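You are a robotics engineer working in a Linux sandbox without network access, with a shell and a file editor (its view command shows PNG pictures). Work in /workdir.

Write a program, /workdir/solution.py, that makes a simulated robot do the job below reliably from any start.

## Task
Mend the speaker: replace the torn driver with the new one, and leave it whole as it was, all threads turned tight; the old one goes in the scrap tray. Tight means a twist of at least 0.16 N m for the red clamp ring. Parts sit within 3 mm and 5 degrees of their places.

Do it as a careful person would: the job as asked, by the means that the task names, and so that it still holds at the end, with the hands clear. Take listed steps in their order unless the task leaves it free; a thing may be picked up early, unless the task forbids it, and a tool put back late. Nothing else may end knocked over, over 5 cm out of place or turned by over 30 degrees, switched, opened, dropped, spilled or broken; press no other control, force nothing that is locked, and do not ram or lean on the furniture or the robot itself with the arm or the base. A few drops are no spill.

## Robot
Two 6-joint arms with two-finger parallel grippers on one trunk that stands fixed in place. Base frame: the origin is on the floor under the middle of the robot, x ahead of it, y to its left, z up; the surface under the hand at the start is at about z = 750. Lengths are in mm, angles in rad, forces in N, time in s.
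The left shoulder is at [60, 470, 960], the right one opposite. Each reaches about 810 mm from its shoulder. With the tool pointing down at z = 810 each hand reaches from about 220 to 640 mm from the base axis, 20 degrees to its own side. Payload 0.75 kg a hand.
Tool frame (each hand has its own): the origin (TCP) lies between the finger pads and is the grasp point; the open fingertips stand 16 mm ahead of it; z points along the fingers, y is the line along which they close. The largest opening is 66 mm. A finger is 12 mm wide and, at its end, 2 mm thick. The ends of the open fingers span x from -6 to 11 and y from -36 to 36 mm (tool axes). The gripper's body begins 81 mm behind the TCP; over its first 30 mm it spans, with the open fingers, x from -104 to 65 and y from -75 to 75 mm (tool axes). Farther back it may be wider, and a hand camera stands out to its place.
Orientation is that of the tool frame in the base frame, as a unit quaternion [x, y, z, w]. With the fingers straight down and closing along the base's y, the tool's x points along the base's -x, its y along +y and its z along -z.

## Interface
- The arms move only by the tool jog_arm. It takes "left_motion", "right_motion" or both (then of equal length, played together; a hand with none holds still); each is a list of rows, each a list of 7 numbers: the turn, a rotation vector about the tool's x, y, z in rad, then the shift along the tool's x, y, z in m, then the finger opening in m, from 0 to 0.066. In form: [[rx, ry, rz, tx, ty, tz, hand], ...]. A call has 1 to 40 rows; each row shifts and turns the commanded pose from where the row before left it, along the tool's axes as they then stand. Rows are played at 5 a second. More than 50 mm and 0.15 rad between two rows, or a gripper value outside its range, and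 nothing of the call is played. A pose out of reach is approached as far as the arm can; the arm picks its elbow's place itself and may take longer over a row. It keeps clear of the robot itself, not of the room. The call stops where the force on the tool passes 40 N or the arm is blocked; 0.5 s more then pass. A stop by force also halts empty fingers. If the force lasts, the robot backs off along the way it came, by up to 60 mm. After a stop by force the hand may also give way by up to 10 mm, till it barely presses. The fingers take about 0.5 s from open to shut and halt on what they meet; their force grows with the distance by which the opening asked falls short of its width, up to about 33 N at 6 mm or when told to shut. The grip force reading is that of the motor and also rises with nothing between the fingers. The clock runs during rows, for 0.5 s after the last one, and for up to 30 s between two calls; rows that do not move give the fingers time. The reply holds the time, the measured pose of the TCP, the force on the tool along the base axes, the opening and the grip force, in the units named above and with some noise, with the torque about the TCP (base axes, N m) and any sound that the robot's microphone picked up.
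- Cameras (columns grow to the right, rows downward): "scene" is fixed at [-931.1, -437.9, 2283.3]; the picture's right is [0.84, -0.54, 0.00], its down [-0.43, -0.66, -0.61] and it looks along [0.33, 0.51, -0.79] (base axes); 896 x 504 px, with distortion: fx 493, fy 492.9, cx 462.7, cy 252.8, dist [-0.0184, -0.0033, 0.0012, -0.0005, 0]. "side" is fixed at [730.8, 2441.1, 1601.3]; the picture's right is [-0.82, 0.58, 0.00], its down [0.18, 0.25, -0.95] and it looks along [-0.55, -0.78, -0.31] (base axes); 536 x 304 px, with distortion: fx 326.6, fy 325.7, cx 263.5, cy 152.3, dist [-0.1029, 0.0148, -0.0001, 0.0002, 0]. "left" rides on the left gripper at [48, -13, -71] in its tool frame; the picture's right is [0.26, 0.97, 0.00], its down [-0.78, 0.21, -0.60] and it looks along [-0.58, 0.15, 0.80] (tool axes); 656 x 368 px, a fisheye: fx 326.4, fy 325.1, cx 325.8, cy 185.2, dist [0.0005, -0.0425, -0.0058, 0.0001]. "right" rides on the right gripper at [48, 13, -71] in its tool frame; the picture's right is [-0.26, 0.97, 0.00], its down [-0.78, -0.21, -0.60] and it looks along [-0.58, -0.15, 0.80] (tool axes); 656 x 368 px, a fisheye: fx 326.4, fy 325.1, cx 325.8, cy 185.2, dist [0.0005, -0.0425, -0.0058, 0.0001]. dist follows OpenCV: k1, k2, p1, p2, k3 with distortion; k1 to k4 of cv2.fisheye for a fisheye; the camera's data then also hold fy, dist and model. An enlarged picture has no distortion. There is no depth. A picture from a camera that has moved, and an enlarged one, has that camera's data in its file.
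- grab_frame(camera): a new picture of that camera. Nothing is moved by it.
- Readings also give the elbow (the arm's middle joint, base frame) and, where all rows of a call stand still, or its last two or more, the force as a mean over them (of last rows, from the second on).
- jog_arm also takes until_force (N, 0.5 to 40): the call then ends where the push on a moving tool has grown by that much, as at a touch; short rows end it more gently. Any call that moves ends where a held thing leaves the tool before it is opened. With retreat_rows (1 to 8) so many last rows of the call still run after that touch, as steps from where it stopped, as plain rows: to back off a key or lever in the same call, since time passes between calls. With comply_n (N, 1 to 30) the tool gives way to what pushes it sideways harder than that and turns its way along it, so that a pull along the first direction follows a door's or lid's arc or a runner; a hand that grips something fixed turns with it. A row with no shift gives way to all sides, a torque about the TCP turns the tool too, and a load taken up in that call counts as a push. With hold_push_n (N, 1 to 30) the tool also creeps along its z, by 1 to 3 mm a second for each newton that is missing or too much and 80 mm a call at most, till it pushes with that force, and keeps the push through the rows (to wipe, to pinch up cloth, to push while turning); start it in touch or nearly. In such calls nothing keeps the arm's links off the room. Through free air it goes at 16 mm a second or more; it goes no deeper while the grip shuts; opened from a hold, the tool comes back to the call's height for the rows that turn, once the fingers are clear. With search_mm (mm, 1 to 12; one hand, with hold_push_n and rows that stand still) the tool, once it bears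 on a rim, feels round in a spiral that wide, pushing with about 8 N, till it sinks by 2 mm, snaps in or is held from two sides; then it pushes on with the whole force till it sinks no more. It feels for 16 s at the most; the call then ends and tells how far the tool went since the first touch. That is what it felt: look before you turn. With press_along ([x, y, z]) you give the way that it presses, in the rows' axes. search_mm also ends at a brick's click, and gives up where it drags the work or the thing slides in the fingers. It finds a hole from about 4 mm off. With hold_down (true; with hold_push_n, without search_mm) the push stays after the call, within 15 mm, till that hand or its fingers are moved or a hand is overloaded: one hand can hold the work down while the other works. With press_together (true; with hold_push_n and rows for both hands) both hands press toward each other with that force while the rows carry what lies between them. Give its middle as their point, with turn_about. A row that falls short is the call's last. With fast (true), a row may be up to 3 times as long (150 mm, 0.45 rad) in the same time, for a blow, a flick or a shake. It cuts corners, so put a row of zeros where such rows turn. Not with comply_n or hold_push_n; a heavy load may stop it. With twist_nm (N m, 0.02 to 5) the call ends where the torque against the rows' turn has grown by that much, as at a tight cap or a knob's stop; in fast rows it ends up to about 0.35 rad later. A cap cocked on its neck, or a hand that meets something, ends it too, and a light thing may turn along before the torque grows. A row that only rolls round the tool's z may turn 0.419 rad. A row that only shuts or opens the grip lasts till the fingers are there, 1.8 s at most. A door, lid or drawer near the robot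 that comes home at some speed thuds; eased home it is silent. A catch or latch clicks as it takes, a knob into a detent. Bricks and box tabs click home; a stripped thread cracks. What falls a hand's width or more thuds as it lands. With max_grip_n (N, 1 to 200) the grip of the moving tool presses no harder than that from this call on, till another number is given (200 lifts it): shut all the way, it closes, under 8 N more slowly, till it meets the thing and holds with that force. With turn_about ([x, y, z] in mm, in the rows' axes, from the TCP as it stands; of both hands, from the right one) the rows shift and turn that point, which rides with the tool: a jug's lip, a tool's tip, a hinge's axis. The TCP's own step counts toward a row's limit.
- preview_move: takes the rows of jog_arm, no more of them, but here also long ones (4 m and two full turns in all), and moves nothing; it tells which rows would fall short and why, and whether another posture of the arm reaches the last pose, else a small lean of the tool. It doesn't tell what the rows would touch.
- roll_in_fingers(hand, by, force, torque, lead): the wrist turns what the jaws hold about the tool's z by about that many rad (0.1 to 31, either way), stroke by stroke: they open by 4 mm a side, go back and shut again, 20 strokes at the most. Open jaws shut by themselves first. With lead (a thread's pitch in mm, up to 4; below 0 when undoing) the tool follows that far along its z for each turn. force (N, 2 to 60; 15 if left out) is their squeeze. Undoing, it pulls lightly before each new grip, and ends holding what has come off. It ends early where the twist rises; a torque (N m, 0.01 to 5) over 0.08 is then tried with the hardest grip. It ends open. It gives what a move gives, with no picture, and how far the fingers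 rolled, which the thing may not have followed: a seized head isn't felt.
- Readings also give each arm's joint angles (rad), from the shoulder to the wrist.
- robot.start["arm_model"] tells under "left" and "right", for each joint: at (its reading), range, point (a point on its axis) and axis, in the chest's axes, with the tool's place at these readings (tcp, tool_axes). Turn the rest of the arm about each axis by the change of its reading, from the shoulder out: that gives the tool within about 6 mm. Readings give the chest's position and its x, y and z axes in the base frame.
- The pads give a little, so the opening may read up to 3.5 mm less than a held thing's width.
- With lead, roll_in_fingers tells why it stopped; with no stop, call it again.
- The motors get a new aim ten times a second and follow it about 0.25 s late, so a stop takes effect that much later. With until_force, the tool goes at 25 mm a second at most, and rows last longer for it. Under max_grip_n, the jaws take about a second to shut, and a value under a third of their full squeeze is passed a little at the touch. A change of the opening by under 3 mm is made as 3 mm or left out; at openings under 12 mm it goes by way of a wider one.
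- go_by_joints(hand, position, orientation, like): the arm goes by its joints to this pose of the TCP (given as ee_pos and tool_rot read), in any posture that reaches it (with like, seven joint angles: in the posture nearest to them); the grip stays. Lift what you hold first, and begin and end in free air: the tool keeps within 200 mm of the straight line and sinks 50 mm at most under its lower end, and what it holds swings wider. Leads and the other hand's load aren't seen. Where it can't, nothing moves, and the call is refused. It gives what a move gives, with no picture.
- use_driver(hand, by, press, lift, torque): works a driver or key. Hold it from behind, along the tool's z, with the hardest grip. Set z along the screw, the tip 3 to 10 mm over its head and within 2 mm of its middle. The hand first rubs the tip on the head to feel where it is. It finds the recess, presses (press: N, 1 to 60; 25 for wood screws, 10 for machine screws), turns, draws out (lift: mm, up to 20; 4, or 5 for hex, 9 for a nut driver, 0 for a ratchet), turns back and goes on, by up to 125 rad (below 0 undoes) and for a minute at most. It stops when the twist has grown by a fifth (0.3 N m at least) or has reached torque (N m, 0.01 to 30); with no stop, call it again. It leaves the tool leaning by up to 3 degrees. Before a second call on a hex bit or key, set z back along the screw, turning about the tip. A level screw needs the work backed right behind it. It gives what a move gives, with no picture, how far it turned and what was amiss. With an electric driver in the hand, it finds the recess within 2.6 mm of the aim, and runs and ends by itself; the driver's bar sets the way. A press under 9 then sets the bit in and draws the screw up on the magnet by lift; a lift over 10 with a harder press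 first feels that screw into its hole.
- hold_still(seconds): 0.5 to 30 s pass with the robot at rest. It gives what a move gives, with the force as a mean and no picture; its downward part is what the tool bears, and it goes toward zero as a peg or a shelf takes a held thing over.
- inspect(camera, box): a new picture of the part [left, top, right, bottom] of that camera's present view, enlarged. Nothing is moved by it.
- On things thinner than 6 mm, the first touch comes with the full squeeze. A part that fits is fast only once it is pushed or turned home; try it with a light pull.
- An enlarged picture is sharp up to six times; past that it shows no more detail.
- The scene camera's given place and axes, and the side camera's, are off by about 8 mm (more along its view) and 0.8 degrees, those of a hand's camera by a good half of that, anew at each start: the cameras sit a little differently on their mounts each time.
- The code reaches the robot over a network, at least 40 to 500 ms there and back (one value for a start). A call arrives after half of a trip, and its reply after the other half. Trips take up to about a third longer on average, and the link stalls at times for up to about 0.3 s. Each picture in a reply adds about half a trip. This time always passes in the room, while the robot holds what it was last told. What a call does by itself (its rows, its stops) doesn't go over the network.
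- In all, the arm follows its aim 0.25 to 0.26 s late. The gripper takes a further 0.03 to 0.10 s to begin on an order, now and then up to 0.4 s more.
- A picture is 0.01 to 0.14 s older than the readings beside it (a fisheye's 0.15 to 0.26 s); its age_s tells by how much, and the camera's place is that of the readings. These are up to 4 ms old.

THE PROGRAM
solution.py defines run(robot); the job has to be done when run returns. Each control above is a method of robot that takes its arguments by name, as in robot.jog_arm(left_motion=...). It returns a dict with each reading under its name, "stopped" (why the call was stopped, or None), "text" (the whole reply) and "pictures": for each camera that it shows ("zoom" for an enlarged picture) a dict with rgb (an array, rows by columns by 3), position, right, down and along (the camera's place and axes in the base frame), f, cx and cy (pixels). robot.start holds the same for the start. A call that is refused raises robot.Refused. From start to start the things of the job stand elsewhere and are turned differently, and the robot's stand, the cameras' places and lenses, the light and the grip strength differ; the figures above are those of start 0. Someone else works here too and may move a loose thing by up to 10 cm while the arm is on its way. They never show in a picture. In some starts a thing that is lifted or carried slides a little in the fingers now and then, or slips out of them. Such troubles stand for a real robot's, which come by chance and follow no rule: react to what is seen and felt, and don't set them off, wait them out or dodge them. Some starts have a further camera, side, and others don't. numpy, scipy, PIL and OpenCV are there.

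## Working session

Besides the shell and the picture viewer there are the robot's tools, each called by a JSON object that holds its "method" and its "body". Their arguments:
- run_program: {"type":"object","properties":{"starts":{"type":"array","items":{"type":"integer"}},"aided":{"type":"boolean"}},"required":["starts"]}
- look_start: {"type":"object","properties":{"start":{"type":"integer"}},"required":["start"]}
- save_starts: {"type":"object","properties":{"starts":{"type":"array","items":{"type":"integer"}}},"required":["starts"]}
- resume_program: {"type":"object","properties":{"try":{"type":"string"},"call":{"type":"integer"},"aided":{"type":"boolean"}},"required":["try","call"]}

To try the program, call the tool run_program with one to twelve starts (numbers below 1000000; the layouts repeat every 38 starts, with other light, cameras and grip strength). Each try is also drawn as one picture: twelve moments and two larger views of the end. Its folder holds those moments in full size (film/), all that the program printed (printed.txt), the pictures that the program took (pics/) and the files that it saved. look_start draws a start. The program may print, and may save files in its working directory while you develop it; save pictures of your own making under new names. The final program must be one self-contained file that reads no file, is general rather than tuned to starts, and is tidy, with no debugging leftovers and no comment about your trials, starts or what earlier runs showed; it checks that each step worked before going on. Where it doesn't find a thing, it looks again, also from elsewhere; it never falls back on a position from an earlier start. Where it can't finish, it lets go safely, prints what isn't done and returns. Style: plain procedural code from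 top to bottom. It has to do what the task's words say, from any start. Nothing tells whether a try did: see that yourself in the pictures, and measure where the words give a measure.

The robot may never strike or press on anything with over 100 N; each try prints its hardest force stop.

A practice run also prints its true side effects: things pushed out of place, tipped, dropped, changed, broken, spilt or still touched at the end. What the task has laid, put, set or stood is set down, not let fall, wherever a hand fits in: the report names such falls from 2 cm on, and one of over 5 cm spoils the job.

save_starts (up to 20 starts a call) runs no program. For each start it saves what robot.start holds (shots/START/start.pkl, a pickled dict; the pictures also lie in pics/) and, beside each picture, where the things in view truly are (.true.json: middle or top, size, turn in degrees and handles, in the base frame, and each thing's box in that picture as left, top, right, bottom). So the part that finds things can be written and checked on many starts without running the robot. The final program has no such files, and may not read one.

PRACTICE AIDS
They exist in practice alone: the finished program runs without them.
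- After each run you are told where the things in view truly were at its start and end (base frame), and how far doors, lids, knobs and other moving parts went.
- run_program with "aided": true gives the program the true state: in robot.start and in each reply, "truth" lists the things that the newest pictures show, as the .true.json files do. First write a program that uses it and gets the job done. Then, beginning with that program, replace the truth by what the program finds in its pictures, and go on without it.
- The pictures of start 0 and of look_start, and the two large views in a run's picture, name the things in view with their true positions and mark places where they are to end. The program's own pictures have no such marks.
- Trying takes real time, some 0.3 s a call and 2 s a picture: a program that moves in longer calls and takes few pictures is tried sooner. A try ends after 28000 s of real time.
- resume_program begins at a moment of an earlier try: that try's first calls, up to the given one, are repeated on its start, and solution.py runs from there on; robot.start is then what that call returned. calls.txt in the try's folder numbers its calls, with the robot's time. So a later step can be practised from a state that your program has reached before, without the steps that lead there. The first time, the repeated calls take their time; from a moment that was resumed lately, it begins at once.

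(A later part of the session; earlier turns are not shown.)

```bash
cd /workdir && cat src/e_plan.py; cat y2.py build.sh; cat ed.py
```

```text
# ---------------------------------------------------------------- planning

CELLS = np.mgrid[AREA[0]:AREA[1]:4, AREA[2]:AREA[3]:4, MAT:MAT + 1][..., 0].transpose(1, 2, 0)
LEANS = (0.0, 0.3, 0.45, 0.6)
SWIVELS = (0, 0.4, -0.4, 0.8, -0.8, 1.2, -1.2)
# How far the fingertips go down a thing's sides, where along a box they may, and how wide they open for it.
DEPTH = {"speaker": 35, "housing": 10, "grille": 13, "ring": 11, "old driver": 6.5, "new driver": 6.5}
ALONG = {"speaker": (0, -14, 14), "housing": (0, -14, 14), "grille": (0, -20, 20, -36, 36)}
OPENING = {"speaker": 66, "housing": 66, "grille": 66, "ring": 60, "old driver": 54, "new driver": 54}


def footprint(name, T, margin):
    """The map's cells under a thing."""
    x, y = np.abs(put(inv(middle_of(name, T)), CELLS)[..., :2]).transpose(2, 0, 1)
    a, b = HALF[name]
    if name in ROUND:
        return np.hypot(x, y) < a + margin
    return np.hypot(np.maximum(x - a, 0), np.maximum(y - b, 0)) < margin


def map_mat(pictures):
    """Note where the teal mat is bare of its pink holder and all else. What a known thing hides is taken to be bare."""
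    seen, green, pink = np.zeros((3, *CELLS.shape[:2]))
    for picture in pictures:
        picture = dict(picture, hidden=picture["hidden"].copy())
        for name, T in PLACE.items():
            a, b = HALF[name]
            cover(picture, put(inv(eye(picture)) @ T, corners(name) * [1 + 4 / a, 1 + 4 / b, 1]))
        uv = pixels(picture, put(inv(eye(picture)), CELLS.reshape(-1, 3))).reshape(*CELLS.shape[:2], 2)
        colours, shows = sample(picture["soft"], uv), ~unseen(picture, uv) * (1 if calibrated(picture["hand"]) else 0.1)
        seen += shows
        green += shows * teal(colours)
        pink += shows * reddish(colours, 1.15)
    surely = cv2.morphologyEx(np.uint8(green > 0.6 * seen), cv2.MORPH_OPEN, np.ones((7, 7)))
    _, patches, sizes, _ = cv2.connectedComponentsWithStats(surely)
    mat = np.argwhere(sizes[patches, cv2.CC_STAT_AREA] * surely > 600)[:, ::-1].astype(np.int32)
    within = cv2.fillConvexPoly(np.zeros_like(surely), cv2.convexHull(mat), 1)
    bare = cv2.morphologyEx(within * (green >= 0.25 * seen), cv2.MORPH_CLOSE, np.ones((3, 3))) > 0
    ROBOT["bare"] = bare & (cv2.morphologyEx(np.uint8(pink > 0.25 * seen), cv2.MORPH_CLOSE, np.ones((7, 7))) == 0)


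def relief(*ignored):
    """How high things stand above the mat, cell by cell; what is not bare mat counts as a low obstacle."""
    heights = np.where(ROBOT["bare"], 0.0, 9.0)
    shapes = [(name, T) for name, T in PLACE.items() if name not in ignored]
    shapes += [("ring", T @ shift(BOSS, 0, 10)) for name, T in shapes if name == "housing"]   # the bare boss
    for name, T in shapes:
        heights = np.maximum(heights, footprint(name, T, 2) * (put(T, corners(name))[:, 2].max() - MAT))
    return cv2.dilate(heights, np.ones((3, 3)))


def cell_of(points):
    return np.clip(np.round((points[..., :2] - CELLS[0, 0, :2]) / 4).astype(int), 0, np.array(CELLS.shape[:2]) - 1)


def height_under(heights, points):
    cells = cell_of(points)
    return heights[cells[..., 0], cells[..., 1]]


def hand_points(opening):
    """Points on the parts of the hand that come lowest, in the tool's axes."""
    half, points = opening / 2, []
    for a, b in (((-3, half, 16), (-12, half + 3, -14)), ((10, half, 16), (14, half + 3, -14)),
                 ((-3, half + 3, 16), (-33, half + 35, -55)), ((10, half + 3, 16), (28, half + 35, -55)),
                 ((55, 0, -74), (55, 24, -74)), ((65, 0, -88), (65, 24, -88)), ((25, 0, -81), (25, 75, -81)),
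                 ((-92, 0, -93), (-92, 21, -93)), ((-112, 0, -104), (-112, 21, -104))):
        points += list(np.linspace(a, b, 8))
    return np.vstack([points, np.multiply(points, [1, -1, 1])])


def handy(hand, T):
    return easy(hand, T) and easy(hand, aloft(T))


def workable(hand, T, opening, heights):
    """Whether the hand can come down to this pose from above without meeting anything."""
    if not handy(hand, T):
        return False
    points = put(T, hand_points(opening))
    return (points[:, 2] > MAT + height_under(heights, points) + 2).all()


def grasp_pose(name, T, turn, lean, along=0.0, depth=None):
    """The tool's pose that has the fingertips at the sides of a thing; turn is from its long axis."""
    tips = put(T, [along, 0, -(depth or DEPTH[name])])
    return tool(tips, yaw_of(T) + turn, lean) @ shift(0 if name == "ring" else -3, 0, -16)


def turns(hand, name, T):
    """The ways round in which a hand may take a thing, the handiest first."""
    ahead = bearing(hand, T) - yaw_of(T)
    if name in ROUND:
        return [ahead + extra for extra in SWIVELS]
    awkwardness = {turn: abs(wrap(turn - ahead)) for turn in (0, np.pi)}
    return [turn for turn in sorted(awkwardness, key=awkwardness.get) if awkwardness[turn] < 2.4]


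def on_mat(name, T):
    return T[2, 3] < MAT + HEIGHT[name] + 3.5


def ways_to_take(hand, name, T, lean, along, heights):
    """The turns at which a hand can take or leave a thing at this pose; a seat has room round it."""
    return [turn for turn in turns(hand, name, T)
            if workable(hand, grasp_pose(name, T, turn, lean, along), OPENING[name], heights * on_mat(name, T))]


def direct_leg(name, source, target, leans, heights, alongs=(0,)):
    """How one hand brings a thing from source to target: (hand, (turn, lean, along), target), or None."""
    for along, lean, hand in product(alongs, leans, nearest_first(target)):
        ends = ways_to_take(hand, name, target, lean, along, heights)
        for turn in ways_to_take(hand, name, source, lean, along, heights) if ends else ():
            if name in ROUND:
                return hand, (turn, lean, along), target @ upright(0, 0, 0, ends[0] - turn)
            if turn in ends:
                return hand, (turn, lean, along), target
    return None


def scatter(T):
    """Where a thing may come to stand that is set down at this pose."""
    return (shift(x, y, 0) @ T @ upright(0, 0, 0, turn) for x, y, turn in ((4, 4, 0.04), (4, -4, -0.04), (-3, 0, 0)))


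def leans_for(name):
    return LEANS if on_mat(name, PLACE[name]) else LEANS[:1]


def can_take(name):
    return bool(direct_leg(name, PLACE[name], PLACE[name], leans_for(name), relief(name), ALONG.get(name, (0,))))


def next_leg(name, target, leans):
    """The first leg of a thing's way to a target and whether it is the last, or None; else it ends on the bare mat."""
    if not can_take(name):
        return None
    source, heights, alongs, first_leans = PLACE[name], relief(name), ALONG.get(name, (0,)), leans_for(name)
    leg = direct_leg(name, source, target, [lean for lean in leans if lean in first_leans], heights, alongs[:3])
    if leg:
        return leg, True
    fallback = None
    for spot in free_spots(name, between(source, target, 0.5)):
        onward = direct_leg(name, spot, target, leans, heights)
        leg = onward and direct_leg(name, source, spot, first_leans, heights, alongs)
        if leg and all(direct_leg(name, T, target, leans, heights) for T in scatter(spot)):
            return leg, False
        fallback = fallback or leg
    return fallback and (fallback, False)


def free_spots(name, near, lanes=()):
    """Poses at which a thing can stand on bare mat: first the near ones that are roomy and off these lanes."""
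    free = np.uint8(relief(name) == 0)
    for other in ROBOT["fallen"] & set(PLACE) - {name}:
        free[footprint(other, PLACE[other], 30)] = 0
    quiet = free.copy()
    for lane in lanes:
        cv2.line(quiet, *[cell_of(T[:3, 3])[::-1].tolist() for T in lane], 0, 10)
    rooms = [4 * cv2.distanceTransform(area, cv2.DIST_L2, 5) for area in (free, quiet)]
    middles = CELLS[:80:3, ::3].reshape(-1, 3)
    a, b = HALF[name]
    core = corners(name) * [1 - 8 / a, 1 - 8 / b, 0]
    core = np.vstack([core, core / 2])
    spots = []
    for swivel in [0] if name in ROUND else np.arange(-1.2, 1.21, 0.15):
        yaw = yaw_of(near) + swivel
        points = middles[:, None] + put(upright(0, 0, 0, yaw), core)
        margin, berth = [height_under(room, points).min(1) - 8 for room in rooms]
        cost = np.linalg.norm(middles[:, :2] - near[:2, 3], axis=1) + 70 * abs(swivel)
        cost += 6 * np.maximum(0, 25 - margin) + 4 * np.maximum(0, 45 - berth)
        spots += [(c, x, y, yaw) for c, (x, y, _) in zip(cost[margin > 6], middles[margin > 6])]
    for _, x, y, yaw in sorted(spots):
        yield upright(x, y, MAT + HEIGHT[name], yaw)


def worker_for(speaker, spare=0):
    """The hand that best reaches the boss and the middle of a speaker from straight above, or None."""
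    def strain(hand):
        return max(stretch(hand, tool((*put(speaker, [x, 0, 0])[:2], TRAVEL), 0)) for x in (0, BOSS))

    hand = min(HANDS, key=strain)
    return hand if strain(hand) < REACH - spare else None


def pull_poses(speaker, puller):
    """Both hands lean apart along the speaker: one on the grille, the other below it on the housing."""
    end = SIDE[puller] * np.sign(speaker[1, 0])
    turn = np.pi * (end > 0)
    return {puller: grasp_pose("speaker", speaker, turn, 0.8, 2 * end, 12),
            OTHER[puller]: grasp_pose("speaker", speaker, turn + np.pi, 0.85, -12 * end, 40)}


def puller_for(speaker, heights, spare=0):
    """The hand that pulls the grille off a speaker at this pose, or None if the job cannot be done there."""
    worker = worker_for(speaker, spare + 10)
    for puller in (worker, OTHER[worker]) if worker else ():
        if all(workable(hand, T, 66, heights) and stretch(hand, T) < REACH - spare
               for hand, T in pull_poses(speaker, puller).items()):
            return puller
    return None


def work_spot(name):
    """The nearest pose at which a thing is in comfortable reach; the speaker, of both hands."""
    heights = relief(name)
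    for spare in (45, 25, 0):
        for spot in free_spots(name, PLACE[name]):
            if all(worker_for(T, spare + 10) and (name != "speaker" or puller_for(T, heights, spare))
                   for T in scatter(spot)):
                return spot
    raise RuntimeError("there is no room on the mat for the %s" % name)


def drivers_ways():
    """The poses that each driver has yet to pass: where it is, where it is handed from arm to arm, and its seat."""
    ways = []
    for name, leans in (("old driver", LEANS), ("new driver", LEANS[:1])):
        if name in PLACE and SEAT[name][0] in PLACE:
            leg, last = next_leg(name, seat_of(name), leans) or (None, True)
            ways.append([PLACE[name], *([] if last else [leg[2]]), seat_of(name)])
    return ways


def spot_aside(hand):
    """Where the hand can leave what it holds: if possible out of the way, and one leg from the housing."""
    name, grasp, heights = ARM[hand]["holds"], ARM[hand]["grasp"], relief()
    ways, best, least = drivers_ways(), ARM[hand]["source"], np.inf
    relays = [T for way in ways for T in way[1:-1]]
    for spot in free_spots(name, held(hand), [lane for way in ways for lane in zip(way, way[1:])]):
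        flaws = 2 * any((np.abs(gap_between(spot, T)[:2]) < np.add(HALF[name], 45)).all() for T in relays)
        if flaws < least and workable(hand, spot @ inv(grasp), OPENING[name], heights):
            if name in SEAT:
                flaws += not all(direct_leg(name, T, seat_of(name), LEANS[:1], heights) for T in scatter(spot))
            if flaws < least:
                best, least = spot, flaws
            if least == 0:
                break
    return best


def askew_grasp(name, heading, lean, beyond):
    """The tool's pose nearest to this heading and lean that closes across a round part, however that lies."""
    T = tool(put(PLACE[name], [0, 0, 4 - HEIGHT[name] if overturned(PLACE[name]) else -4.7]), heading, lean)
    hinge = np.cross(PLACE[name][:3, 2], T[:3, 1])
    skew = np.arcsin(PLACE[name][:3, 2] @ T[:3, 1])
    T[:3, :3] = rot(skew * hinge / (np.linalg.norm(hinge) + 1e-9)) @ T[:3, :3]
    return T @ shift(-4, 0, beyond - 16), skew


def lookout(T):
    """A pose short of a grasp from which the camera sees what is to be taken."""
    return raised(T, 60) if T[2, 0] > 0 else T @ shift(0, 0, -60)


def way_to_stand(name, opening, beyond, heights):
    """How to take a fallen round part and stand it up: (hand, opening, grasp's figures, the tool's last pose), or None.

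    One grasp turns it by a quarter turn at most; an overturned part is first laid on its side."""
    ways = []
    headings = axis_heading(PLACE[name]) + np.arange(24) * np.pi / 12
    for heading, lean in product(headings, (0, -0.2, 0.35, -0.38, 0.65, -0.55, 0.85)):
        T, skew = askew_grasp(name, heading, lean, beyond)
        x, _, z = PLACE[name][:3, 2] @ T[:3, :3]
        last_lean = np.clip(np.arctan2(-x, -z), -0.55, 0.95)
        left_over = abs(np.arctan2(-x, -z) - last_lean)
        cost = 2 * left_over + abs(skew) + 0.3 * abs(lean) + 0.3 * abs(last_lean)
        if abs(skew) < 0.5 and left_over < 1.9:
            cost += sum(distance(T, tried) < 20 and np.linalg.norm(gap_between(T, tried)[3:]) < 0.7
                        for tried in ROBOT["tried"])
            ways += [(cost + stretch(hand, T) / 1000, hand, (heading, lean, beyond), last_lean) for hand in HANDS
                     if workable(hand, T, opening, heights) and workable(hand, lookout(T), opening, heights)]
    spots = list(free_spots(name, PLACE[name]))[:300]
    for _, hand, figures, last_lean in sorted(ways):
        body = put(inv(askew_grasp(name, *figures)[0]) @ PLACE[name], corners(name))
        for spot, swivel in product(spots, (0, 0.7, -0.7, 1.4, -1.4, 2.1, -2.1)):
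            T = tool((*spot[:2, 3], 0), bearing(hand, spot) + swivel, last_lean)
            T = raised(T, MAT - put(T, body)[:, 2].min())
            if workable(hand, T, OPENING[name], heights):
                return hand, opening, figures, T
    return None


def room_for(name):
    """The nearest loose neighbour of a thing that can be moved away, and where to; or None."""
    for margin, (other, T) in product((8, 16, 28), PLACE.items()):
        loose = other not in (name, "tray") and on_mat(other, T) and not lies(T) and not lies_on(name, other)
        if loose and (footprint(name, PLACE[name], margin) & footprint(other, T, 1)).any():
            spot = work_spot(other)
            if next_leg(other, spot, LEANS):
                return other, spot
    return None
for n in ('survey', 'anchor', 'take_stock', 'look_for', 'calibrate', 'loosen', 'press_on', 'locate', 'find', 'reach_for', 'carry', 'let_go', 'set_down', 'fit_in', 'looks_seated', 'stand_up', 'withdraw', 'clear_hands', 'regrip_ring', 'housing_turn', 'unscrew', 'lifts_off', 'tighten', 'screw_on', 'bring', 'pull_grille', 'remove_grille', 'remove_ring', 'scrap_old_driver', 'insert_new_driver', 'refit_ring', 'refit_grille', 'return_speaker', 'next_leg', 'spot_aside', 'work_spot', 'thread_through'): nest(n)
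trace('settle', lambda r, h, g, *w: state('      settled', h, g))
trace('grip', lambda r, h, o: state('      grip %d' % o, h))
trace('bear_down', lambda r, h, f: state('      bear %d' % f, h))
trace('roll', lambda r, h, a, *x, **k: state('      roll %.2f q %.3f tw %.2f' % (a, rolled(h), twist(h)), h))
trace('move', lambda r, h, *g, **k: state('      moved', h, g[-1]))
trace('see_held', lambda r, h, *a: say('      see_held', r, ARM[h]['grasp'][:3, 3], 'tilt %.1f' % np.degrees(tilt_of(held(h))), brief(held(h)), truth(TRUE_NAME[ARM[h]['holds']])))
trace('attempt', lambda r, *a: checkpoint())
trace('thread_through', lambda r, h, g, d: state('      through', h, g))
import builtins
def print(*a): say('PRINT', *a); builtins.print('#%d' % ROBOT.get('calls', 0), *a)
_run = run
run = wrap_run(_run)
#!/bin/sh
# dev build: sources + dev helpers + given experiment files
cat src/[a-f]_*.py dev.py "$@" > solution.py
def sub(path, old, new):
    path='/workdir/src/'+path if '/' not in path else path
    s=open(path).read()
    assert s.count(old)==1, (path, s.count(old), old[:70])
    open(path,'w').write(s.replace(old,new))
def swap(path, name, new):
    "replace a top-level function"
    import re
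    path='/workdir/src/'+path
    s=open(path).read()
    m=re.search(r'^def %s\(.*?(?=^\S|\Z)(?<=\n)' % name + '', s[s.index('def %s('%name):].replace('def %s('%name,'def %s('%name,1), re.S|re.M) if False else None
    a=s.index('\ndef %s('%name)+1
    m=re.search(r'\n\n\n(?=\S)', s[a:])
    b=a+m.end() if m else len(s)
    new=new.strip('\n')
    open(path,'w').write(s[:a]+(new+('\n\n\n' if m else '\n') if new else '')+s[b:])
```

```bash
cd /workdir && cat src/d_find.py
```

```text
# ---------------------------------------------------------------- the things

HALF = {"speaker": (60, 30), "housing": (60, 30), "grille": (60, 30), "tray": (50, 40),
        "ring": (23, 23), "old driver": (18, 18), "new driver": (18, 18)}
HEIGHT = {"speaker": 56, "housing": 30, "grille": 26, "tray": 22, "ring": 18.5, "old driver": 24, "new driver": 24}
WIDTH = {"speaker": 59.5, "housing": 59.5, "grille": 59, "ring": 44, "old driver": 34.5, "new driver": 34.5,
         "magnet": 23}                   # as they read in the fingers
ROUND = ("ring", "old driver", "new driver")
BOSS = -22.0                             # the threaded boss lies this far along the housing
SEAT = {"new driver": ("housing", shift(BOSS, 0, 19)),  # what takes a part, and where the part's top lies from its top
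        "ring": ("housing", shift(BOSS, 0, 21.5)),
        "grille": ("housing", shift(0, 0, 26)),
        "old driver": ("tray", shift(0, 0, 6))}
AREA = (250, 650, -460, 360)             # the part of the table that is searched: x from, to, y from, to


def seat_of(name):
    host, seat = SEAT[name]
    return PLACE[host] @ seat


def middle_of(name, T):
    return upright(*put(T, [0, 0, -HEIGHT[name] / 2]), yaw_of(T))


def held(hand):
    """The pose of what a hand holds."""
    return where(hand) @ ARM[hand]["grasp"]


def outline(name, viewer):
    """The edges of a thing's top face as they show from a viewer's place."""
    if name == "ring":
        return np.vstack([circle(22.8, (-1, 1, 0)), circle(15.8, (1, -1, 0))])
    if name in ROUND:
        near = np.linalg.norm(viewer) < 215
        return np.vstack([circle(17.95 if near else 12.5, (-1, 0, 0)), circle(15.9, (0.33, 0.33, 0.33))])
    if name == "tray":
        return rectangle(50, 40, (-1, 0, 0), trim=8)
    edges = rectangle(60, 30, (-1, 0, 0))
    if name == "housing":
        in_front = ((viewer - edges[:, :3]) * edges[:, 6:9]).sum(1) > 0
        edges[:, 9:] = np.where(in_front[:, None], (-0.7, -0.3, 0), (-1, 1, 0))
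        rays = (viewer - edges[:, :3]) / max(viewer[2], 30)
        passes = [np.hypot(*(edges[:, :2] + z * rays[:, :2] - [BOSS, 0]).T) for z in (10, 22)]
        edges = edges[np.minimum(*passes) > 24]
    return edges


def clear_of(edges, viewer, radius, top, foot):
    """Those edges that show neither before nor behind a drum."""
    steps = np.linspace(-40, 40, 41)[:, None, None] / np.linalg.norm(viewer)
    x, y, z = (edges[:, :3] + steps * (viewer - edges[:, :3])).T
    return edges[~((np.hypot(x, y) < radius + 1) & (z < top + 1) & (z > foot - 1)).any(1)]


def facing(viewer):
    """How squarely a round part's top faces a viewer; below 0, its foot does."""
    return (viewer[2] + 9) / np.linalg.norm(viewer)


def underside(name, viewer):
    """The edges of a round part's faces as they show from below."""
    if name == "ring":
        return np.vstack([circle(23.2, (-1, 1, 0), 60, -18.5), circle(18.8, (1, -1, 0), 60, -18.5)])
    flange = clear_of(circle(18, (-1, 0, 0), 70, -9.5), viewer, 12.2, -9.5, -24)
    return np.vstack([flange, circle(11.5, (-1, 0, 0), 50, -24)])


def side_outline(name, viewer):
    """The edges of a round part as they show from any side: a driver's flange and magnet, or the ring's wall."""
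    if facing(viewer) < -0.68:
        return underside(name, viewer)
    colour = (-1, 1, 0) if name == "ring" else (-1, 0.7, 0)
    drums = ((22.9, 0, -18.5),) if name == "ring" else ((18, 0, -9.5), (12.2, -9.5, -24))
    parts = [outline(name, viewer)[60:]] if facing(viewer) > (0.68 if name == "ring" else 0.26) else []
    for radius, top, foot in drums:
        edges = []
        for z, cap in ((top, 1), (foot, -1)):
            rim = circle(radius, colour, int(3 * radius), z)
            rim = rim[(((viewer - rim[:, :3]) * rim[:, 6:9]).sum(1) > 0) != (cap * (viewer[2] - z) > 0)]
            rim[:, 8] = cap
            edges.append(rim)
        for side in (1, -1):
            angle = np.arctan2(viewer[1], viewer[0]) + side * np.arccos(min(1, radius / np.hypot(*viewer[:2])))
            out = np.array([np.cos(angle), np.sin(angle), 0])
            edges.append(straight(radius * out + top * UP, radius * out + foot * UP, out, colour, 1.5))
        edges = np.vstack(edges)
        for other in [drum for drum in drums if drum[0] != radius]:
            edges = clear_of(edges, viewer, *other)
        parts.append(edges)
    return np.vstack(parts)


def corners(name):
    """Points round a thing's top and foot."""
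    a, b = HALF[name]
    rim = circle(a, UP, 16)[:, :3] if name in ROUND else rectangle(a, b, UP, trim=0)[::4, :3]
    rim = rim if name in ROUND else np.vstack([rim, [[x, y, 0] for x in (a, -a) for y in (b, -b)]])
    return np.vstack([rim, rim - HEIGHT[name] * UP])


def colours_at(picture, pose, points):
    """The colours at those of a thing's points that show."""
    uv = pixels(picture, put(pose, points))[None]
    return sample(picture["soft"], uv)[~unseen(picture, uv)]


def tint(picture, pose, edges):
    """The median colour along an outline."""
    colours = colours_at(picture, pose, edges[:, :3])
    return np.median(colours, axis=0) + 1 if len(colours) else np.ones(3)


def right_colour(picture, name, pose):
    if name == "ring":
        return reddish(tint(picture, pose, circle(19.3, UP)))
    if name in ROUND:
        cone, surround, rim = [tint(picture, pose, circle(r, UP, z=z)) for r, z in ((9, -2), (14.5, 0), (17, 0))]
        yellow = cone[2] / cone[0] < 0.5 * rim[2] / rim[0]
        return cone[0] > 1.2 * surround[0] and yellow == (name == "new driver")
    if name == "tray":
        red, green, _ = tint(picture, pose, circle(22, UP))
        return red > 1.5 * green
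    red, green, _ = tint(picture, pose, rectangle(58, 28, UP))
    darkest, brightest = (0.0, 0.75) if name == "housing" else (0.55, 1.6)
    return 0.7 * green < red < 1.5 * green and darkest < green / picture["mat"] < brightest


def wrong_way_round(picture, pose):
    """Whether the plain end of the housing shows where its boss should be."""
    plain = tint(picture, pose, rectangle(58, 28, UP))
    disc = np.vstack([circle(radius, UP, 24)[:, :3] for radius in (11, 13.5, 16, 18.5)])
    ends = [colours_at(picture, pose, disc + [x, 0, 0]) for x in (-24, 24)]
    boss, port = [np.minimum(np.abs(end - plain).max(1) / plain.max(), 0.5).sum() / max(len(end), 1) for end in ends]
    return port > boss


def genuine(picture, name, pose):
    """Whether a box's top is even and the mat shows round it, unlike the leaflet and its pictures."""
    if name in ROUND:
        return True
    a, b = HALF[name]
    around = rectangle(a + 25, b + 25, UP)[:, :3] - HEIGHT[name] * UP
    patch = np.vstack([circle(radius, UP, 17)[:, :3] for radius in (3, 5.5, 8)])
    patches = [colours_at(picture, pose, patch + [x, y, 0]) for x in (-42, -14, 14, 42) for y in (-14, 14)]
    greys = [colours[:, 1].mean() for colours in patches if len(colours) > 40] or [1]
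    even = name in ("housing", "tray") or min(greys) > 0.55 * max(*greys, 0.9 * picture["mat"])
    return even and teal(colours_at(picture, pose, around)).sum() > 0.2 * len(around)


def plan_view(picture, z):
    """A grid of points at this height over the table, and their pixels."""
    grid = np.mgrid[AREA[0]:AREA[1]:2, AREA[2]:AREA[3]:2, z:z + 1][..., 0].transpose(1, 2, 0)
    return grid, pixels(picture, put(inv(eye(picture)), grid.reshape(-1, 3))).reshape(*grid.shape[:2], 2)


def peaks(score, grid, guess, within):
    """The cells at which a score peaks near a guess, the best first."""
    near = guess is None or np.linalg.norm(grid[..., :2] - guess[:2, 3], axis=2) < within
    cells = np.argwhere((score == cv2.dilate(score, np.ones((5, 5)))) & (score > 0.15) & near)
    return sorted(map(tuple, cells), key=lambda cell: -score[cell])


def proposals(picture, name, z, guess, within):
    """The likeliest poses of a thing whose top lies at this height."""
    grid, uv = plan_view(picture, z)
    dx, dy = np.gradient(sample(picture["soft"], uv), axis=(0, 1))
    blur = 0.6 if name in ROUND else 1.2
    cos, sin, total = [cv2.GaussianBlur(a.sum(2), (0, 0), blur)
                       for a in (dx * dx - dy * dy, 2 * dx * dy, dx * dx + dy * dy)]
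    weight = (~unseen(picture, uv) / (total + 20)).astype(np.float32)
    edges = outline(name, 1000 * UP)
    yaws = [0.0] if name in ROUND else np.arange(-np.pi, 0, np.pi / 45)
    scores = []
    for yaw in yaws:
        cells = tuple(np.round(put(upright(0, 0, 0, yaw), edges[:, :3])[:, :2] / 2 + 35).astype(int).T)
        angle = 2 * (np.arctan2(edges[:, 7], edges[:, 6]) + yaw)
        score = 0
        for field, values in ((cos, np.cos(angle)), (sin, np.sin(angle))):
            kernel = np.zeros((71, 71), np.float32)
            np.add.at(kernel, cells, values / len(edges))
            score = score + cv2.filter2D(field * weight, -1, kernel, borderType=cv2.BORDER_CONSTANT)
        scores.append(score)
    turn = np.argmax(scores, axis=0)
    return [upright(*grid[cell], yaws[turn[cell]]) for cell in peaks(np.max(scores, axis=0), grid, guess, within)[:8]]


def match(picture, name, guess, doubt):
    """Fit a thing near a guessed pose. The result's "place" is its pose in the base frame."""
    camera, best = eye(picture), None
    doubt = [*doubt[:5], 1e-4 if name in ROUND else doubt[5]]
    for reaches in ((1.5, 1, 0.8), (3, 2, 1.2, 0.8)) if name in ROUND else ((2, 1.5, 1, 0.7), (7, 4, 2, 1, 0.7)):
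        result = fit(picture, inv(camera) @ guess, lambda viewer: outline(name, viewer), reaches, doubt,
                     1.5 if name == "housing" else 2.5)
        result["place"] = camera @ result["pose"]
        least = 0.45 if name in ROUND or result["match"] < 0.7 else 0.2
        if result["shown"] < least or not right_colour(picture, name, result["pose"]):
            result["match"] = 0.0
        best = result if best is None or result["match"] > best["match"] + 0.03 else best
        if best["match"] > 0.93:
            break
    return best


def calibrated(hand):
    return sum(sight["hand"] == hand for sight in ROBOT["sightings"]) >= 3


def taken_by_twin(name, T):
    """Whether the like of a thing is known to be at this pose."""
    twins = [(other, place) for other, place in PLACE.items() if other != name and HALF[other] == HALF[name]]
    return any(distance(middle_of(other, place), middle_of(name, T)) < 1.4 * HALF[name][1]
               and abs(place[2, 3] - T[2, 3]) < 15 + 15 * lies(T) for other, place in twins)


def suits(picture, name, colours):
    """Which colours can be those of a round part: red for the ring, less teal than the mat for a driver."""
    if name == "ring":
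        return reddish(colours)
    return (colours[..., 0] > (picture["hue"] + 0.13) * colours[..., 1]) & ~reddish(colours)


def odd_places(picture, name, guess, within):
    """Groups of neighbouring places at which something else than the mat shows, down on it or up on another thing."""
    heights = cv2.resize(relief(name), None, fx=2, fy=2, interpolation=cv2.INTER_NEAREST)
    around = cv2.dilate(np.uint8(heights == 0), np.ones((25, 25))) > 0
    for floor, likely in ((0, around & (heights < 12)), (32, cv2.dilate(heights, np.ones((7, 7))) > 20)):
        grid, uv = plan_view(picture, MAT + floor + 15)
        window, share = (21, 0.22) if name == "ring" else (9, 0.4)
        likely &= cv2.blur(np.float32(suits(picture, name, sample(picture["soft"], uv))), (window, window)) > share
        likely &= ~unseen(picture, uv) & (np.linalg.norm(grid - eye(picture)[:3, 3], axis=2) < 400)
        places = grid[likely & (guess is None or np.linalg.norm(grid[..., :2] - guess[:2, 3], axis=2) < within)]
        for tile in np.unique(places // 50, axis=0):
            yield places[(places // 50 == tile).all(1)]


def stances(picture, name, places):
    """The likeliest poses of a round part that lies in any way at one of these places."""
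    view, middle, scored = inv(eye(picture)), places.mean(0), []
    slides = (pixels(picture, put(view, places)) - pixels(picture, put(view, middle)))[:, None]
    across = 1.8 * picture["f"] / np.linalg.norm(put(view, middle))
    for heading, tilt in [*product(np.arange(18) * np.pi / 9, (0.35, 0.75, 1.17, 1.5)), (0, np.pi)]:
        T = view @ on_side(middle, heading, tilt) @ shift(0, 0, 10)
        edges = side_outline(name, inv(T)[:3, 3])[::3]
        uv, _, normal = project(picture, T, edges)
        inside, outside = [sample(picture["soft"], uv + slides + side * across * normal) for side in (-1, 1)]
        scores = np.tanh(((outside - inside) * edges[:, 9:]).sum(2) / (0.1 * picture["mat"])).mean(1)
        scored.append((scores.max(), on_side(places[scores.argmax()], heading, tilt) @ shift(0, 0, 10)))
    return [T for score, T in sorted(scored[:-1], key=lambda pair: -pair[0])[:8] + scored[-1:] if score > 0.35]


def ends_sorted(picture, T, guess):
    """A fallen ring's pose, turned over if need be: its bore is narrower at the top than at the foot."""
    over = T @ shift(0, 0, -HEIGHT["ring"]) @ frame(rot([0, np.pi, 0]))
    view = inv(eye(picture))
    if abs(facing(inv(view @ T)[:3, 3])) < 0.2:
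        return over if guess is not None and guess[:3, 2] @ T[:3, 2] < 0 else T
    near, far = (T, over) if facing(inv(view @ T)[:3, 3]) > 0 else (over, T)
    bands = [sample(picture["soft"], pixels(picture, put(view @ near, circle(radius, UP)[:, :3]))[None])
             for radius in (14.3, 17.2, 20.3)]
    narrow, wide = np.median(np.abs(np.diff(bands, axis=0)).sum(3), axis=(1, 2))
    return near if narrow > wide else far


def detect_fallen(picture, name, guess, within):
    """Find a round part however it has come to lie."""
    def tried(start):
        result = fit(picture, inv(camera) @ start, lambda viewer: side_outline(name, viewer), (3.5, 2, 1.3, 1),
                     [8, 8, 8, 0.3, 0.3, 1e-4], 1.5)
        T = camera @ result["pose"]
        T = ends_sorted(picture, T, guess) if name == "ring" else T
        result["place"] = on_side(T[:3, 3], axis_heading(T), tilt_of(T))
        core = corners(name) * ([0.85, 0.85, 0.8] if name == "ring" else [0.6, 0.6, 0.7])
        least = 0.6 if guess is not None and distance(guess, T) < 10 else 0.7
        sure = result["match"] > least and result["shown"] > 0.7
        rests = -12 < put(T, corners(name))[:, 2].min() - MAT < 45
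        sure = sure and rests and suits(picture, name, colours_at(picture, result["pose"], core)).mean() > 0.6
        return [result] if sure and not taken_by_twin(name, T) else []

    camera = eye(picture)
    results = [] if guess is None else tried(guess)
    if not results or results[0]["match"] < 0.85:
        for places in odd_places(picture, name, guess, within):
            results += [result for start in stances(picture, name, places) for result in tried(start)]
    return max(results, key=lambda r: (r["match"] - 0.5) * r["shown"] * len(r["outline"]) ** 0.3, default=None)


def detect(picture, name, guess=None, within=np.inf):
    """Find a standing thing in a picture, within some distance of a guess."""
    rough = not calibrated(picture["hand"])
    doubt = [20, 20, 20, 0.1, 0.1, 0.1] if rough else [10, 10, 4, 0.008, 0.008, 0.1]
    if picture.get("partly"):
        doubt[2:5] = 0.1, 0.002, 0.002
    if name in ROBOT["fallen"]:
        doubt[2:5] = 10, 0.15, 0.15
    heights = [MAT + HEIGHT[name]]
    perched = [heights[0] + up for up in (16, 32, 48) if name in ROBOT["fallen"]]
    for z in [] if guess is None else [guess[2, 3]] + perched:
        heights += [z] if np.abs(z - np.array(heights)).min() > 8 else []

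    def tried(start):
        result = match(picture, name, start, doubt)
        place = result["place"]
        off = abs(place[2, 3] - start[2, 3]) > (40 if rough else 12)
        off = off or tilt_of(place) > 0.2 + 2 * doubt[3] * (not rough)
        if guess is not None and distance(guess, place) < 25:
            sure = result["match"] > 0.5 if start is guess else result["match"] > 0.65 and result["shown"] > 0.45
        else:
            sure = result["match"] > (0.8 if name in ROUND else 0.85) and result["shown"] > 0.65
            sure = sure and genuine(picture, name, result["pose"])
        return [result] if sure and not off and not taken_by_twin(name, place) else []

    results = [] if guess is None or lies(guess) else tried(guess)
    if not results or results[0]["match"] < 0.85:
        starts = [start for z in heights for start in proposals(picture, name, z, guess, within)]
        results += [result for start in starts for result in tried(start)]
    best = max(results, key=lambda r: r["match"] * r["shown"] ** 0.3, default=None)
    if best and guess is not None:
        turn = wrap(yaw_of(guess) - yaw_of(best["place"]))
        if name == "housing" and abs(np.sin(turn)) > 0.5:
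            turn = np.pi * wrong_way_round(picture, best["pose"])
        elif name not in ROUND:
            turn = np.pi * (abs(turn) > np.pi / 2)
        best["pose"], best["place"] = [best[key] @ upright(0, 0, 0, turn) for key in ("pose", "place")]
    if name in ROBOT["fallen"] and name in ROUND and not (best and best["match"] > 0.85 and not lies(best["place"])):
        best = detect_fallen(picture, name, guess, within) or best
    if best and not (name in ROBOT["fallen"] and lies(best["place"])):
        best["place"] = level(best["place"])
    return best


def lies_on(name, host):
    """Whether a thing lies on or in another."""
    x, y, _ = np.abs(gap_between(PLACE[host], PLACE[name])[:3])
    return name != host and x < HALF[host][0] and y < HALF[host][1] and PLACE[name][2, 3] > PLACE[host][2, 3]


def riders_of(host):
    return [name for name in PLACE if host in ("housing", "tray") and host in PLACE and lies_on(name, host)]


def note(name, T):
    """Note a thing's place; what lies on it goes with it."""
    for rider in riders_of(name):
        PLACE[rider] = T @ inv(PLACE[name]) @ PLACE[rider]
    PLACE[name] = T


def has_moved(name, before):
    x_axis, _, z_axis, position = np.linalg.norm(PLACE[name] - before, axis=0)
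    return position > 15 or (z_axis > 0.3 if name in ROUND else x_axis > 0.15)


def see(hand, name, picture=None, within=20):
    """Take a picture from where the hand is and note a standing thing's place. Tells how well it showed."""
    picture = picture or photo(hand)
    arm = ARM[hand]
    if arm["holds"]:
        picture = dict(picture, hidden=picture["hidden"].copy(), partly=True)
        cover(picture, put(inv(arm["mount"]) @ arm["grasp"], corners(arm["holds"])))
    result = detect(picture, name, PLACE[name], within)
    if result:
        note(name, result["place"])
    return result["match"] if result else 0.0


def see_held(hand, picture=None):
    """Measure how the held thing sits in the fingers. Tells whether it showed."""
    arm = ARM[hand]
    picture = picture or photo(hand)
    best, score = None, 0.55
    for dx, dz, tilt in [(0, 0, 0)] + [(x, z, t) for t in (0, -0.2, 0.2) for z in (0, 4) for x in (0, -4, 4)]:
        start = where(hand) @ shift(dx, 0, dz + 14) @ frame(rot([0, tilt, 0])) @ shift(0, 0, -14) @ arm["grasp"]
        result = match(picture, arm["holds"], start, [6, 6, 6, 0.02, 0.02, 0.02])
        grasp = inv(where(hand)) @ result["place"]
        merit = result["match"] - 0.015 * np.linalg.norm(grasp[:3, 3] - arm["grasp"][:3, 3])
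        if merit > score and abs(grasp[1, 3]) < 1.4:
            best, score = grasp, merit
        if score > 0.82:
            break
    if best is not None:
        arm["grasp"] = best
    return best is not None


def viewpoint(hand, name, heading, lean=0.0, away=None):
    """A pose from which the hand's camera has a thing in plain view, leaning as far as the reach asks."""
    away = away or (175 if name in ROUND else 200)
    radial = bearing(hand, PLACE[name])
    for extra in np.arange(0, 0.9, 0.1):
        T = tool((0, 0, 0), heading + np.clip(2 * extra - 0.4, 0, 0.8) * wrap(radial - heading), min(lean + extra, 0.6))
        camera = PLACE[name][:3, 3] - (away + 150 * extra) * T[:3, :3] @ [-0.46, 0.11 * SIDE[hand], 0.88]
        T[:3, 3] = camera - T[:3, :3] @ MOUNT[hand][:3, 3]
        if easy(hand, aloft(T)):
            return aloft(T)
    return None


def look_at(hand, name, heading=None):
    """Go and look at a thing. Tells whether it showed."""
    T = viewpoint(hand, name, bearing(hand, PLACE[name]) if heading is None else heading)
    if T is None:
        return False
    park(OTHER[hand])
    travel(hand, T)
    return see(hand, name, None, 130)


# Overview poses for the left hand (x, y, z, heading, lean); the right hand's are mirrored.
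OVERVIEWS = [(295, 200, 1050, -0.3, 0), (365, 180, 1040, -0.3, 0), (435, 190, 1020, -0.3, 0),
             (330, 100, 960, -0.3, 0.1), (400, 300, 950, -1.2, 0.2), (300, 280, 950, 0, 0),
             (440, 130, 940, -0.6, 0), (460, 300, 940, 0, 0), (380, 240, 940, 0.3, 0)]


def overviews(count=len(OVERVIEWS)):
    """Pictures of the mat from one pose after the other."""
    for first in range(0, count, 3):
        for hand in HANDS:
            if not ARM[hand]["holds"]:
                park(OTHER[hand])
                for x, y, z, heading, lean in OVERVIEWS[first:first + 3]:
                    travel(hand, tool((x, SIDE[hand] * y, z), SIDE[hand] * heading, lean))
                    yield photo(hand)


def locate(name, pictures=()):
    """Find a thing anywhere on the mat: in these pictures, else in new ones."""
    def sightings(pictures):
        results = [(picture, detect(picture, name, PLACE.get(name))) for picture in pictures]
        return [(calibrated(picture["hand"]),
                 result["match"] ** 4 * result["shown"] / np.linalg.norm(result["pose"][:3, 3]),
                 result["match"], eye(picture)[:3, 3], result["place"]) for picture, result in results if result]

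    found = sightings(pictures)
    for picture in () if found else overviews():
        found += sightings([picture])
        if found and found[-1][2] > 0.8:
            break
    if not found and name in ROBOT["fallen"]:
        raise RuntimeError("the %s is nowhere to be seen" % name)
    if not found:
        ROBOT["fallen"].add(name)
        return locate(name)
    exact, _, _, camera, place = max(found, key=lambda sighting: sighting[:2])
    if lies(place):
        return note(name, place)
    top = MAT + HEIGHT[name]
    if exact and place[2, 3] > top + 13:
        top = place[2, 3]
    x, y, _ = camera + (place[:3, 3] - camera) * ((top - camera[2]) / (place[2, 3] - camera[2]) if exact else 1)
    note(name, upright(x, y, top, yaw_of(place)))


def look_for(name):
    """Find a thing that may have moved: from several sides of its last place, else anywhere."""
    def shows():
        near, far = nearest_first(PLACE[name])
        across = wrap(2 * (axis_heading(PLACE[name]) - bearing(near, PLACE[name]))) / 2
        endways = np.clip(across, -1, 1) if lies(PLACE[name]) else 0
        return any(look_at(hand, name, bearing(hand, PLACE[name]) + turn)
                   for hand, turn in ((near, endways), (near, 1.1), (near, -1.1), (far, 0)))

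    if not shows():
        locate(name)
        shows()


def look_round(hand):
    """Look at the closed speaker from several sides to learn an arm's faults. Gives the pictures."""
    pictures, spot = [], None
    views = [(0, 0.1, 240), (0.9, 0.1, 200), (-0.9, 0.1, 200), (0, 0.35, 190), (-0.4, -0.1, 170), (0.4, 0.2, 260),
             (-0.5, 0.3, 230), (0.5, 0, 180)]
    park(OTHER[hand])
    for turn, lean, away in views:
        T = viewpoint(hand, "speaker", bearing(hand, PLACE["speaker"]) + turn, lean, away)
        if T is None:
            continue
        travel(hand, T)
        picture = photo(hand)
        result = detect(picture, "speaker", PLACE["speaker"], 130)
        if result is None or result["match"] < 0.8 or result["shown"] < 0.6:
            continue
        if spot is None or distance(result["place"], spot_pose(spot)) > 8 + 12 / len(pictures):
            spot = np.r_[result["place"][:2, 3], yaw_of(result["place"])]
        add_sighting(picture, result, spot)
        adjust()
        PLACE["speaker"] = spot_pose(spot)
        pictures.append(picture)
        if sum(sight["spot"] is spot for sight in ROBOT["sightings"]) == 5:
            break
    return pictures


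def calibrate():
    """Calibrate both arms, and one against the other, on the closed speaker. Gives the pictures."""
    pictures, spots = [], {}
    for hand in nearest_first(PLACE["speaker"]):
        new = look_round(hand)
        pictures += new
        spots.update({hand: ROBOT["sightings"][-1]["spot"]} if new else {})
    if not any(map(calibrated, HANDS)) or not spots:
        raise Mishap("the cameras cannot make out the speaker")
    hand, first, last = next(iter(spots)), *[list(spots.values())[k] for k in (0, -1)]
    PLACE["speaker"] = spot_pose(first)
    if has_moved("speaker", spot_pose(last)):   # either the arms are that far apart, or the speaker was moved meanwhile
        if not look_at(hand, "speaker") or distance(PLACE["speaker"], spot_pose(first)) > 8:
            locate("speaker")
            raise Mishap("the speaker has moved")
    for sight in ROBOT["sightings"]:
        sight["spot"] = last if sight["spot"] is first else sight["spot"]
    adjust()
    PLACE["speaker"] = spot_pose(last)
    return pictures


def survey():
    """Calibrate the arms, find the things and map the bare mat."""
    for hand in HANDS:
        find_mount(develop(ROBOT["lens"][hand], hand, fingers=False))
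    pictures = list(overviews(3))
    locate("speaker", pictures)
    pictures += calibrate()
    ROBOT["home"] = PLACE["speaker"]
    locate("new driver", pictures[:6])
    locate("tray", pictures[:6])
    map_mat(pictures)
```

```bash
cd /workdir && cat y11.py; echo ------; cat dev.py; echo -----; cat lg.sh; ls runs | tail -30
```

```text
nest('close_grille')
MODE = 'b'
def job(robot):
    call = 57 if MODE == 'c' else 51
    restore(robot, '039_start50/cp41.pkl')
    R = pickle.load(open('/workdir/runs/039_start50/rec.pkl', 'rb'))
    nxt = [r for r in R if r['call'] > call][0]
    for h in HANDS: ARM[h]['order'] = nxt['order'][h].copy()
    ROBOT['heard'] = 'pop'; ROBOT['calls'] = call; read(robot.start)
    ARM['left']['parked'] = True
    ARM['right'].update(opening=0.0, grips='speaker', parked=False)
    PLACE['speaker'] = upright(494.7, 62.7, 813, np.radians(-148))
    hand, target = 'right', upright(358, -76, 813, np.radians(-87))
    if MODE == 'a':
        say('pressed', press_on(hand)); relax(hand); note_grasp(hand, 'speaker'); set_down(hand, target); find(hand, 'speaker'); close_grille()
    elif MODE == 'b':
        clear_hands(); ROBOT['heard'] = 'pop'; close_grille(); remove_grille()
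    else:
        S = pickle.load(open('/workdir/runs/039_start50/state.pkl', 'rb'))
        ARM['right'].update(holds='speaker', grasp=S[0]['right']['grasp'], riders={}, source=PLACE.pop('speaker'), patience=1)
        try: clear_hands()
        except Mishap as m: print(m); clear_hands()
        attempt(lambda: (close_grille(), look_for('speaker')))
    clear_hands(); print('latched', latched())
run = wrap_run(job)
------


# ---- development helpers
import pickle, traceback
np.set_printoptions(precision=2, suppress=True, linewidth=200)
LOGF = []; REC = []
def say(*a):
    LOGF.append(' '.join(str(x) for x in a))
def truth(name):
    return ROBOT.get('truth', {}).get(name)
def spy(robot):
    class R:
        Refused = robot.Refused
        start = robot.start
        def __getattr__(s, n):
            def f(**k):
                r = getattr(robot, n)(**k); ROBOT['calls'] = ROBOT.get('calls', 0) + 1
                for t in r.get('truth') or []: ROBOT.setdefault('truth', {})[t['name']] = t
                if 'left_force' in r: REC.append({'call': ROBOT['calls'], 'n': n, 'order': {h: ARM[h]['order'].copy() for h in HANDS}, **{k: v for k, v in r.items() if k not in ('pictures', 'text')}})
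                extra = [l for l in r['text'].split('\n') if not l.startswith(('left', 'right', 'chest', 'time', 'taken')) and 'of its own' not in l]
                if extra or r['stopped']: say('   #%d' % ROBOT['calls'], n, r['stopped'], extra)
                return r
            return f
    return R()
def state(tag, h, goal=None):
    r = ROBOT['reply']; T = where(h); a = ARM[h]
    e = '' if goal is None else 'err %s %s' % (T[:3, 3] - goal[:3, 3], np.degrees(rotvec(T[:3, :3] @ goal[:3, :3].T)))
    say('#%d' % ROBOT.get('calls', 0), tag, h[0], T[:3, 3].round(1), e, 'lead', ((a['order'] - a['q']) * 1000).round().astype(int), 'F', r[h + '_force'], 'T', r[h + '_torque'], 'w', r[h + '_finger_gap'], r[h + '_finger_force'])
def tell(*names):
    for n, t in ROBOT.get('truth', {}).items():
        if any(k in n for k in names): say('      ', n, t.get('centre'), t.get('yaw'), 'tilt', t.get('tilt'), t.get('foot_top_z'), t.get('size'))
def draw(p, res, name, sc=1):
    im = cv2.resize(p['rgb'][:, :, ::-1].copy(), None, fx=sc, fy=sc, interpolation=cv2.INTER_CUBIC)
    for u in (pixels(p, put(res['pose'], res['outline'][:, :3])) + 0.5) * sc - 0.5:
        if abs(u).max() < 5000: cv2.circle(im, (int(u[0] * 16), int(u[1] * 16)), 10, (0, 255, 255), -1, cv2.LINE_AA, 4)
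    cv2.imwrite(name, im)
KEEP = []
def keep(tag, p):
    KEEP.append(dict({k: v for k, v in p.items() if k not in ('soft',)}, tag=tag, eye=eye(p), toolpose=where(p['hand']), mount=ARM[p['hand']]['mount'], width=ARM[p['hand']]['width'], truth=dict(ROBOT.get('truth', {})), call=ROBOT.get('calls')))
    return p
def save_state(name):
    pickle.dump((ARM, PLACE, {k: v for k, v in ROBOT.items() if k not in ('robot', 'reply')}), open(name, 'wb'))
def checkpoint():
    save_state('cp%d.pkl' % ROBOT['calls']); say('CHECKPOINT', ROBOT['calls'])
def restore(robot, path):
    A, P, R = pickle.load(open('/workdir/runs/' + path, 'rb')); ARM.update(A); PLACE.update(P); ROBOT.update(R); ROBOT['robot'] = robot
def wrap_run(job):
    def run(robot):
        try:
            job(spy(robot))
        except Exception:
            __builtins__["print"](traceback.format_exc()[-300:]) if isinstance(__builtins__, dict) else __builtins__.print(traceback.format_exc()[-300:]); say(traceback.format_exc())
        open('log.txt', 'w').write('\n'.join(LOGF) + '\n'); pickle.dump(KEEP, open('keep.pkl', 'wb')); pickle.dump(REC, open('rec.pkl', 'wb')); save_state('state.pkl')
    return run

TRUE_NAME = {'speaker': 'grey speaker grille', 'grille': 'grey speaker grille', 'housing': 'black speaker housing', 'ring': 'red clamp ring', 'old driver': 'torn driver', 'new driver': 'new driver', 'tray': 'scrap tray'}
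def versus(name):
    t = truth(TRUE_NAME[name]); T = PLACE.get(name)
    if t is None or T is None: return ''
    T = middle_of(name, T) if lies(T) else T
    return 'true %s top %s yaw %s tilt %s | err %s %.1f' % (t['centre'], t.get('foot_top_z'), t.get('yaw'), t.get('tilt'), T[:2, 3] - t['centre'][:2], np.degrees(wrap(2 * (yaw_of(T) - np.radians(t.get('yaw') or 0))) / 2))
def trace(fname, show=None):
    f = globals()[fname]
    def g(*a, **k):
        r = f(*a, **k)
        if show: show(r, *a, **k)
        return r
    globals()[fname] = g
def brief(x):
    if isinstance(x, np.ndarray) and x.shape == (4, 4): return '[%.1f %.1f %.1f y%.0f]' % (*x[:3, 3], np.degrees(yaw_of(x)))
    if isinstance(x, dict): return '{}'
    if isinstance(x, (list, tuple)): return '(' + ','.join(brief(y) for y in x[:4]) + ')'
    if isinstance(x, float): return '%.2f' % x
    if isinstance(x, np.ndarray) and x.size > 8: return 'arr'
    return str(x)
DEPTH_ = [0]
def nest(fname):
    f = globals()[fname]
    def g(*a, **k):
        say('#%d t%.0f' % (ROBOT.get('calls', 0), ROBOT.get('reply', {}).get('time', 0)), '>' * (DEPTH_[0] + 1), fname, *[brief(x) for x in a], *['%s=%s' % (n, brief(v)) for n, v in k.items()]); DEPTH_[0] += 1
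        try: r = f(*a, **k)
        finally: DEPTH_[0] -= 1
        if r is not None: say('#%d' % ROBOT.get('calls', 0), '<' * (DEPTH_[0] + 1), fname, '=', brief(r))
        return r
    globals()[fname] = g
trace('photo', lambda r, hand: keep('p', r))
def _d(r, picture, name, guess=None, within=0):
    if KEEP and np.array_equal(KEEP[-1]['q'], picture['q']): KEEP[-1].setdefault('dets', []).append((name, None if r is None else (r['pose'], r['outline'])))
    say('      detect', name, 'pic', len(KEEP) - 1, None if r is None else '%.2f %.2f %s' % (r['match'], r['shown'], brief(r['place'])), '' if r is None or guess is None else 'moved %s' % gap_between(guess, r['place'])[:3])
trace('detect', _d)
trace('see', lambda r, hand, name, *a, **k: say('      see', name, r, versus(name)))
trace('find_mount', lambda r, p: say('mount', r))
-----
#!/bin/sh
# lg.sh RUN_start FROM TO [filter-out]: log between two call numbers
awk -v a=$2 -v b=$3 '{ if (match($0,/^ *#[0-9]+/)) { s=substr($0,RSTART,RLENGTH); gsub(/[ #]/,"",s); c=s+0 } if (c>=a && c<=b) print }' runs/$1/log.txt | grep -vE "${4:-^$}" | sed -E "s/ lead \[/ L[/; s/\{'name': '[a-z ]*', //; s/'size': [^]]*\], //; s/  +/ /g; s/([0-9]\.[0-9]{2})[0-9]+/\1/g" | cut -c1-${W:-170}
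040_start44
040_start50
041_start50
042_start50
043_start50
044_start50
045_start100
045_start89
045_start90
045_start91
045_start92
045_start93
045_start94
045_start95
045_start96
045_start97
045_start98
045_start99
046_start101
046_start102
046_start103
046_start104
046_start105
046_start106
046_start107
046_start108
046_start109
046_start110
046_start111
046_start112
```

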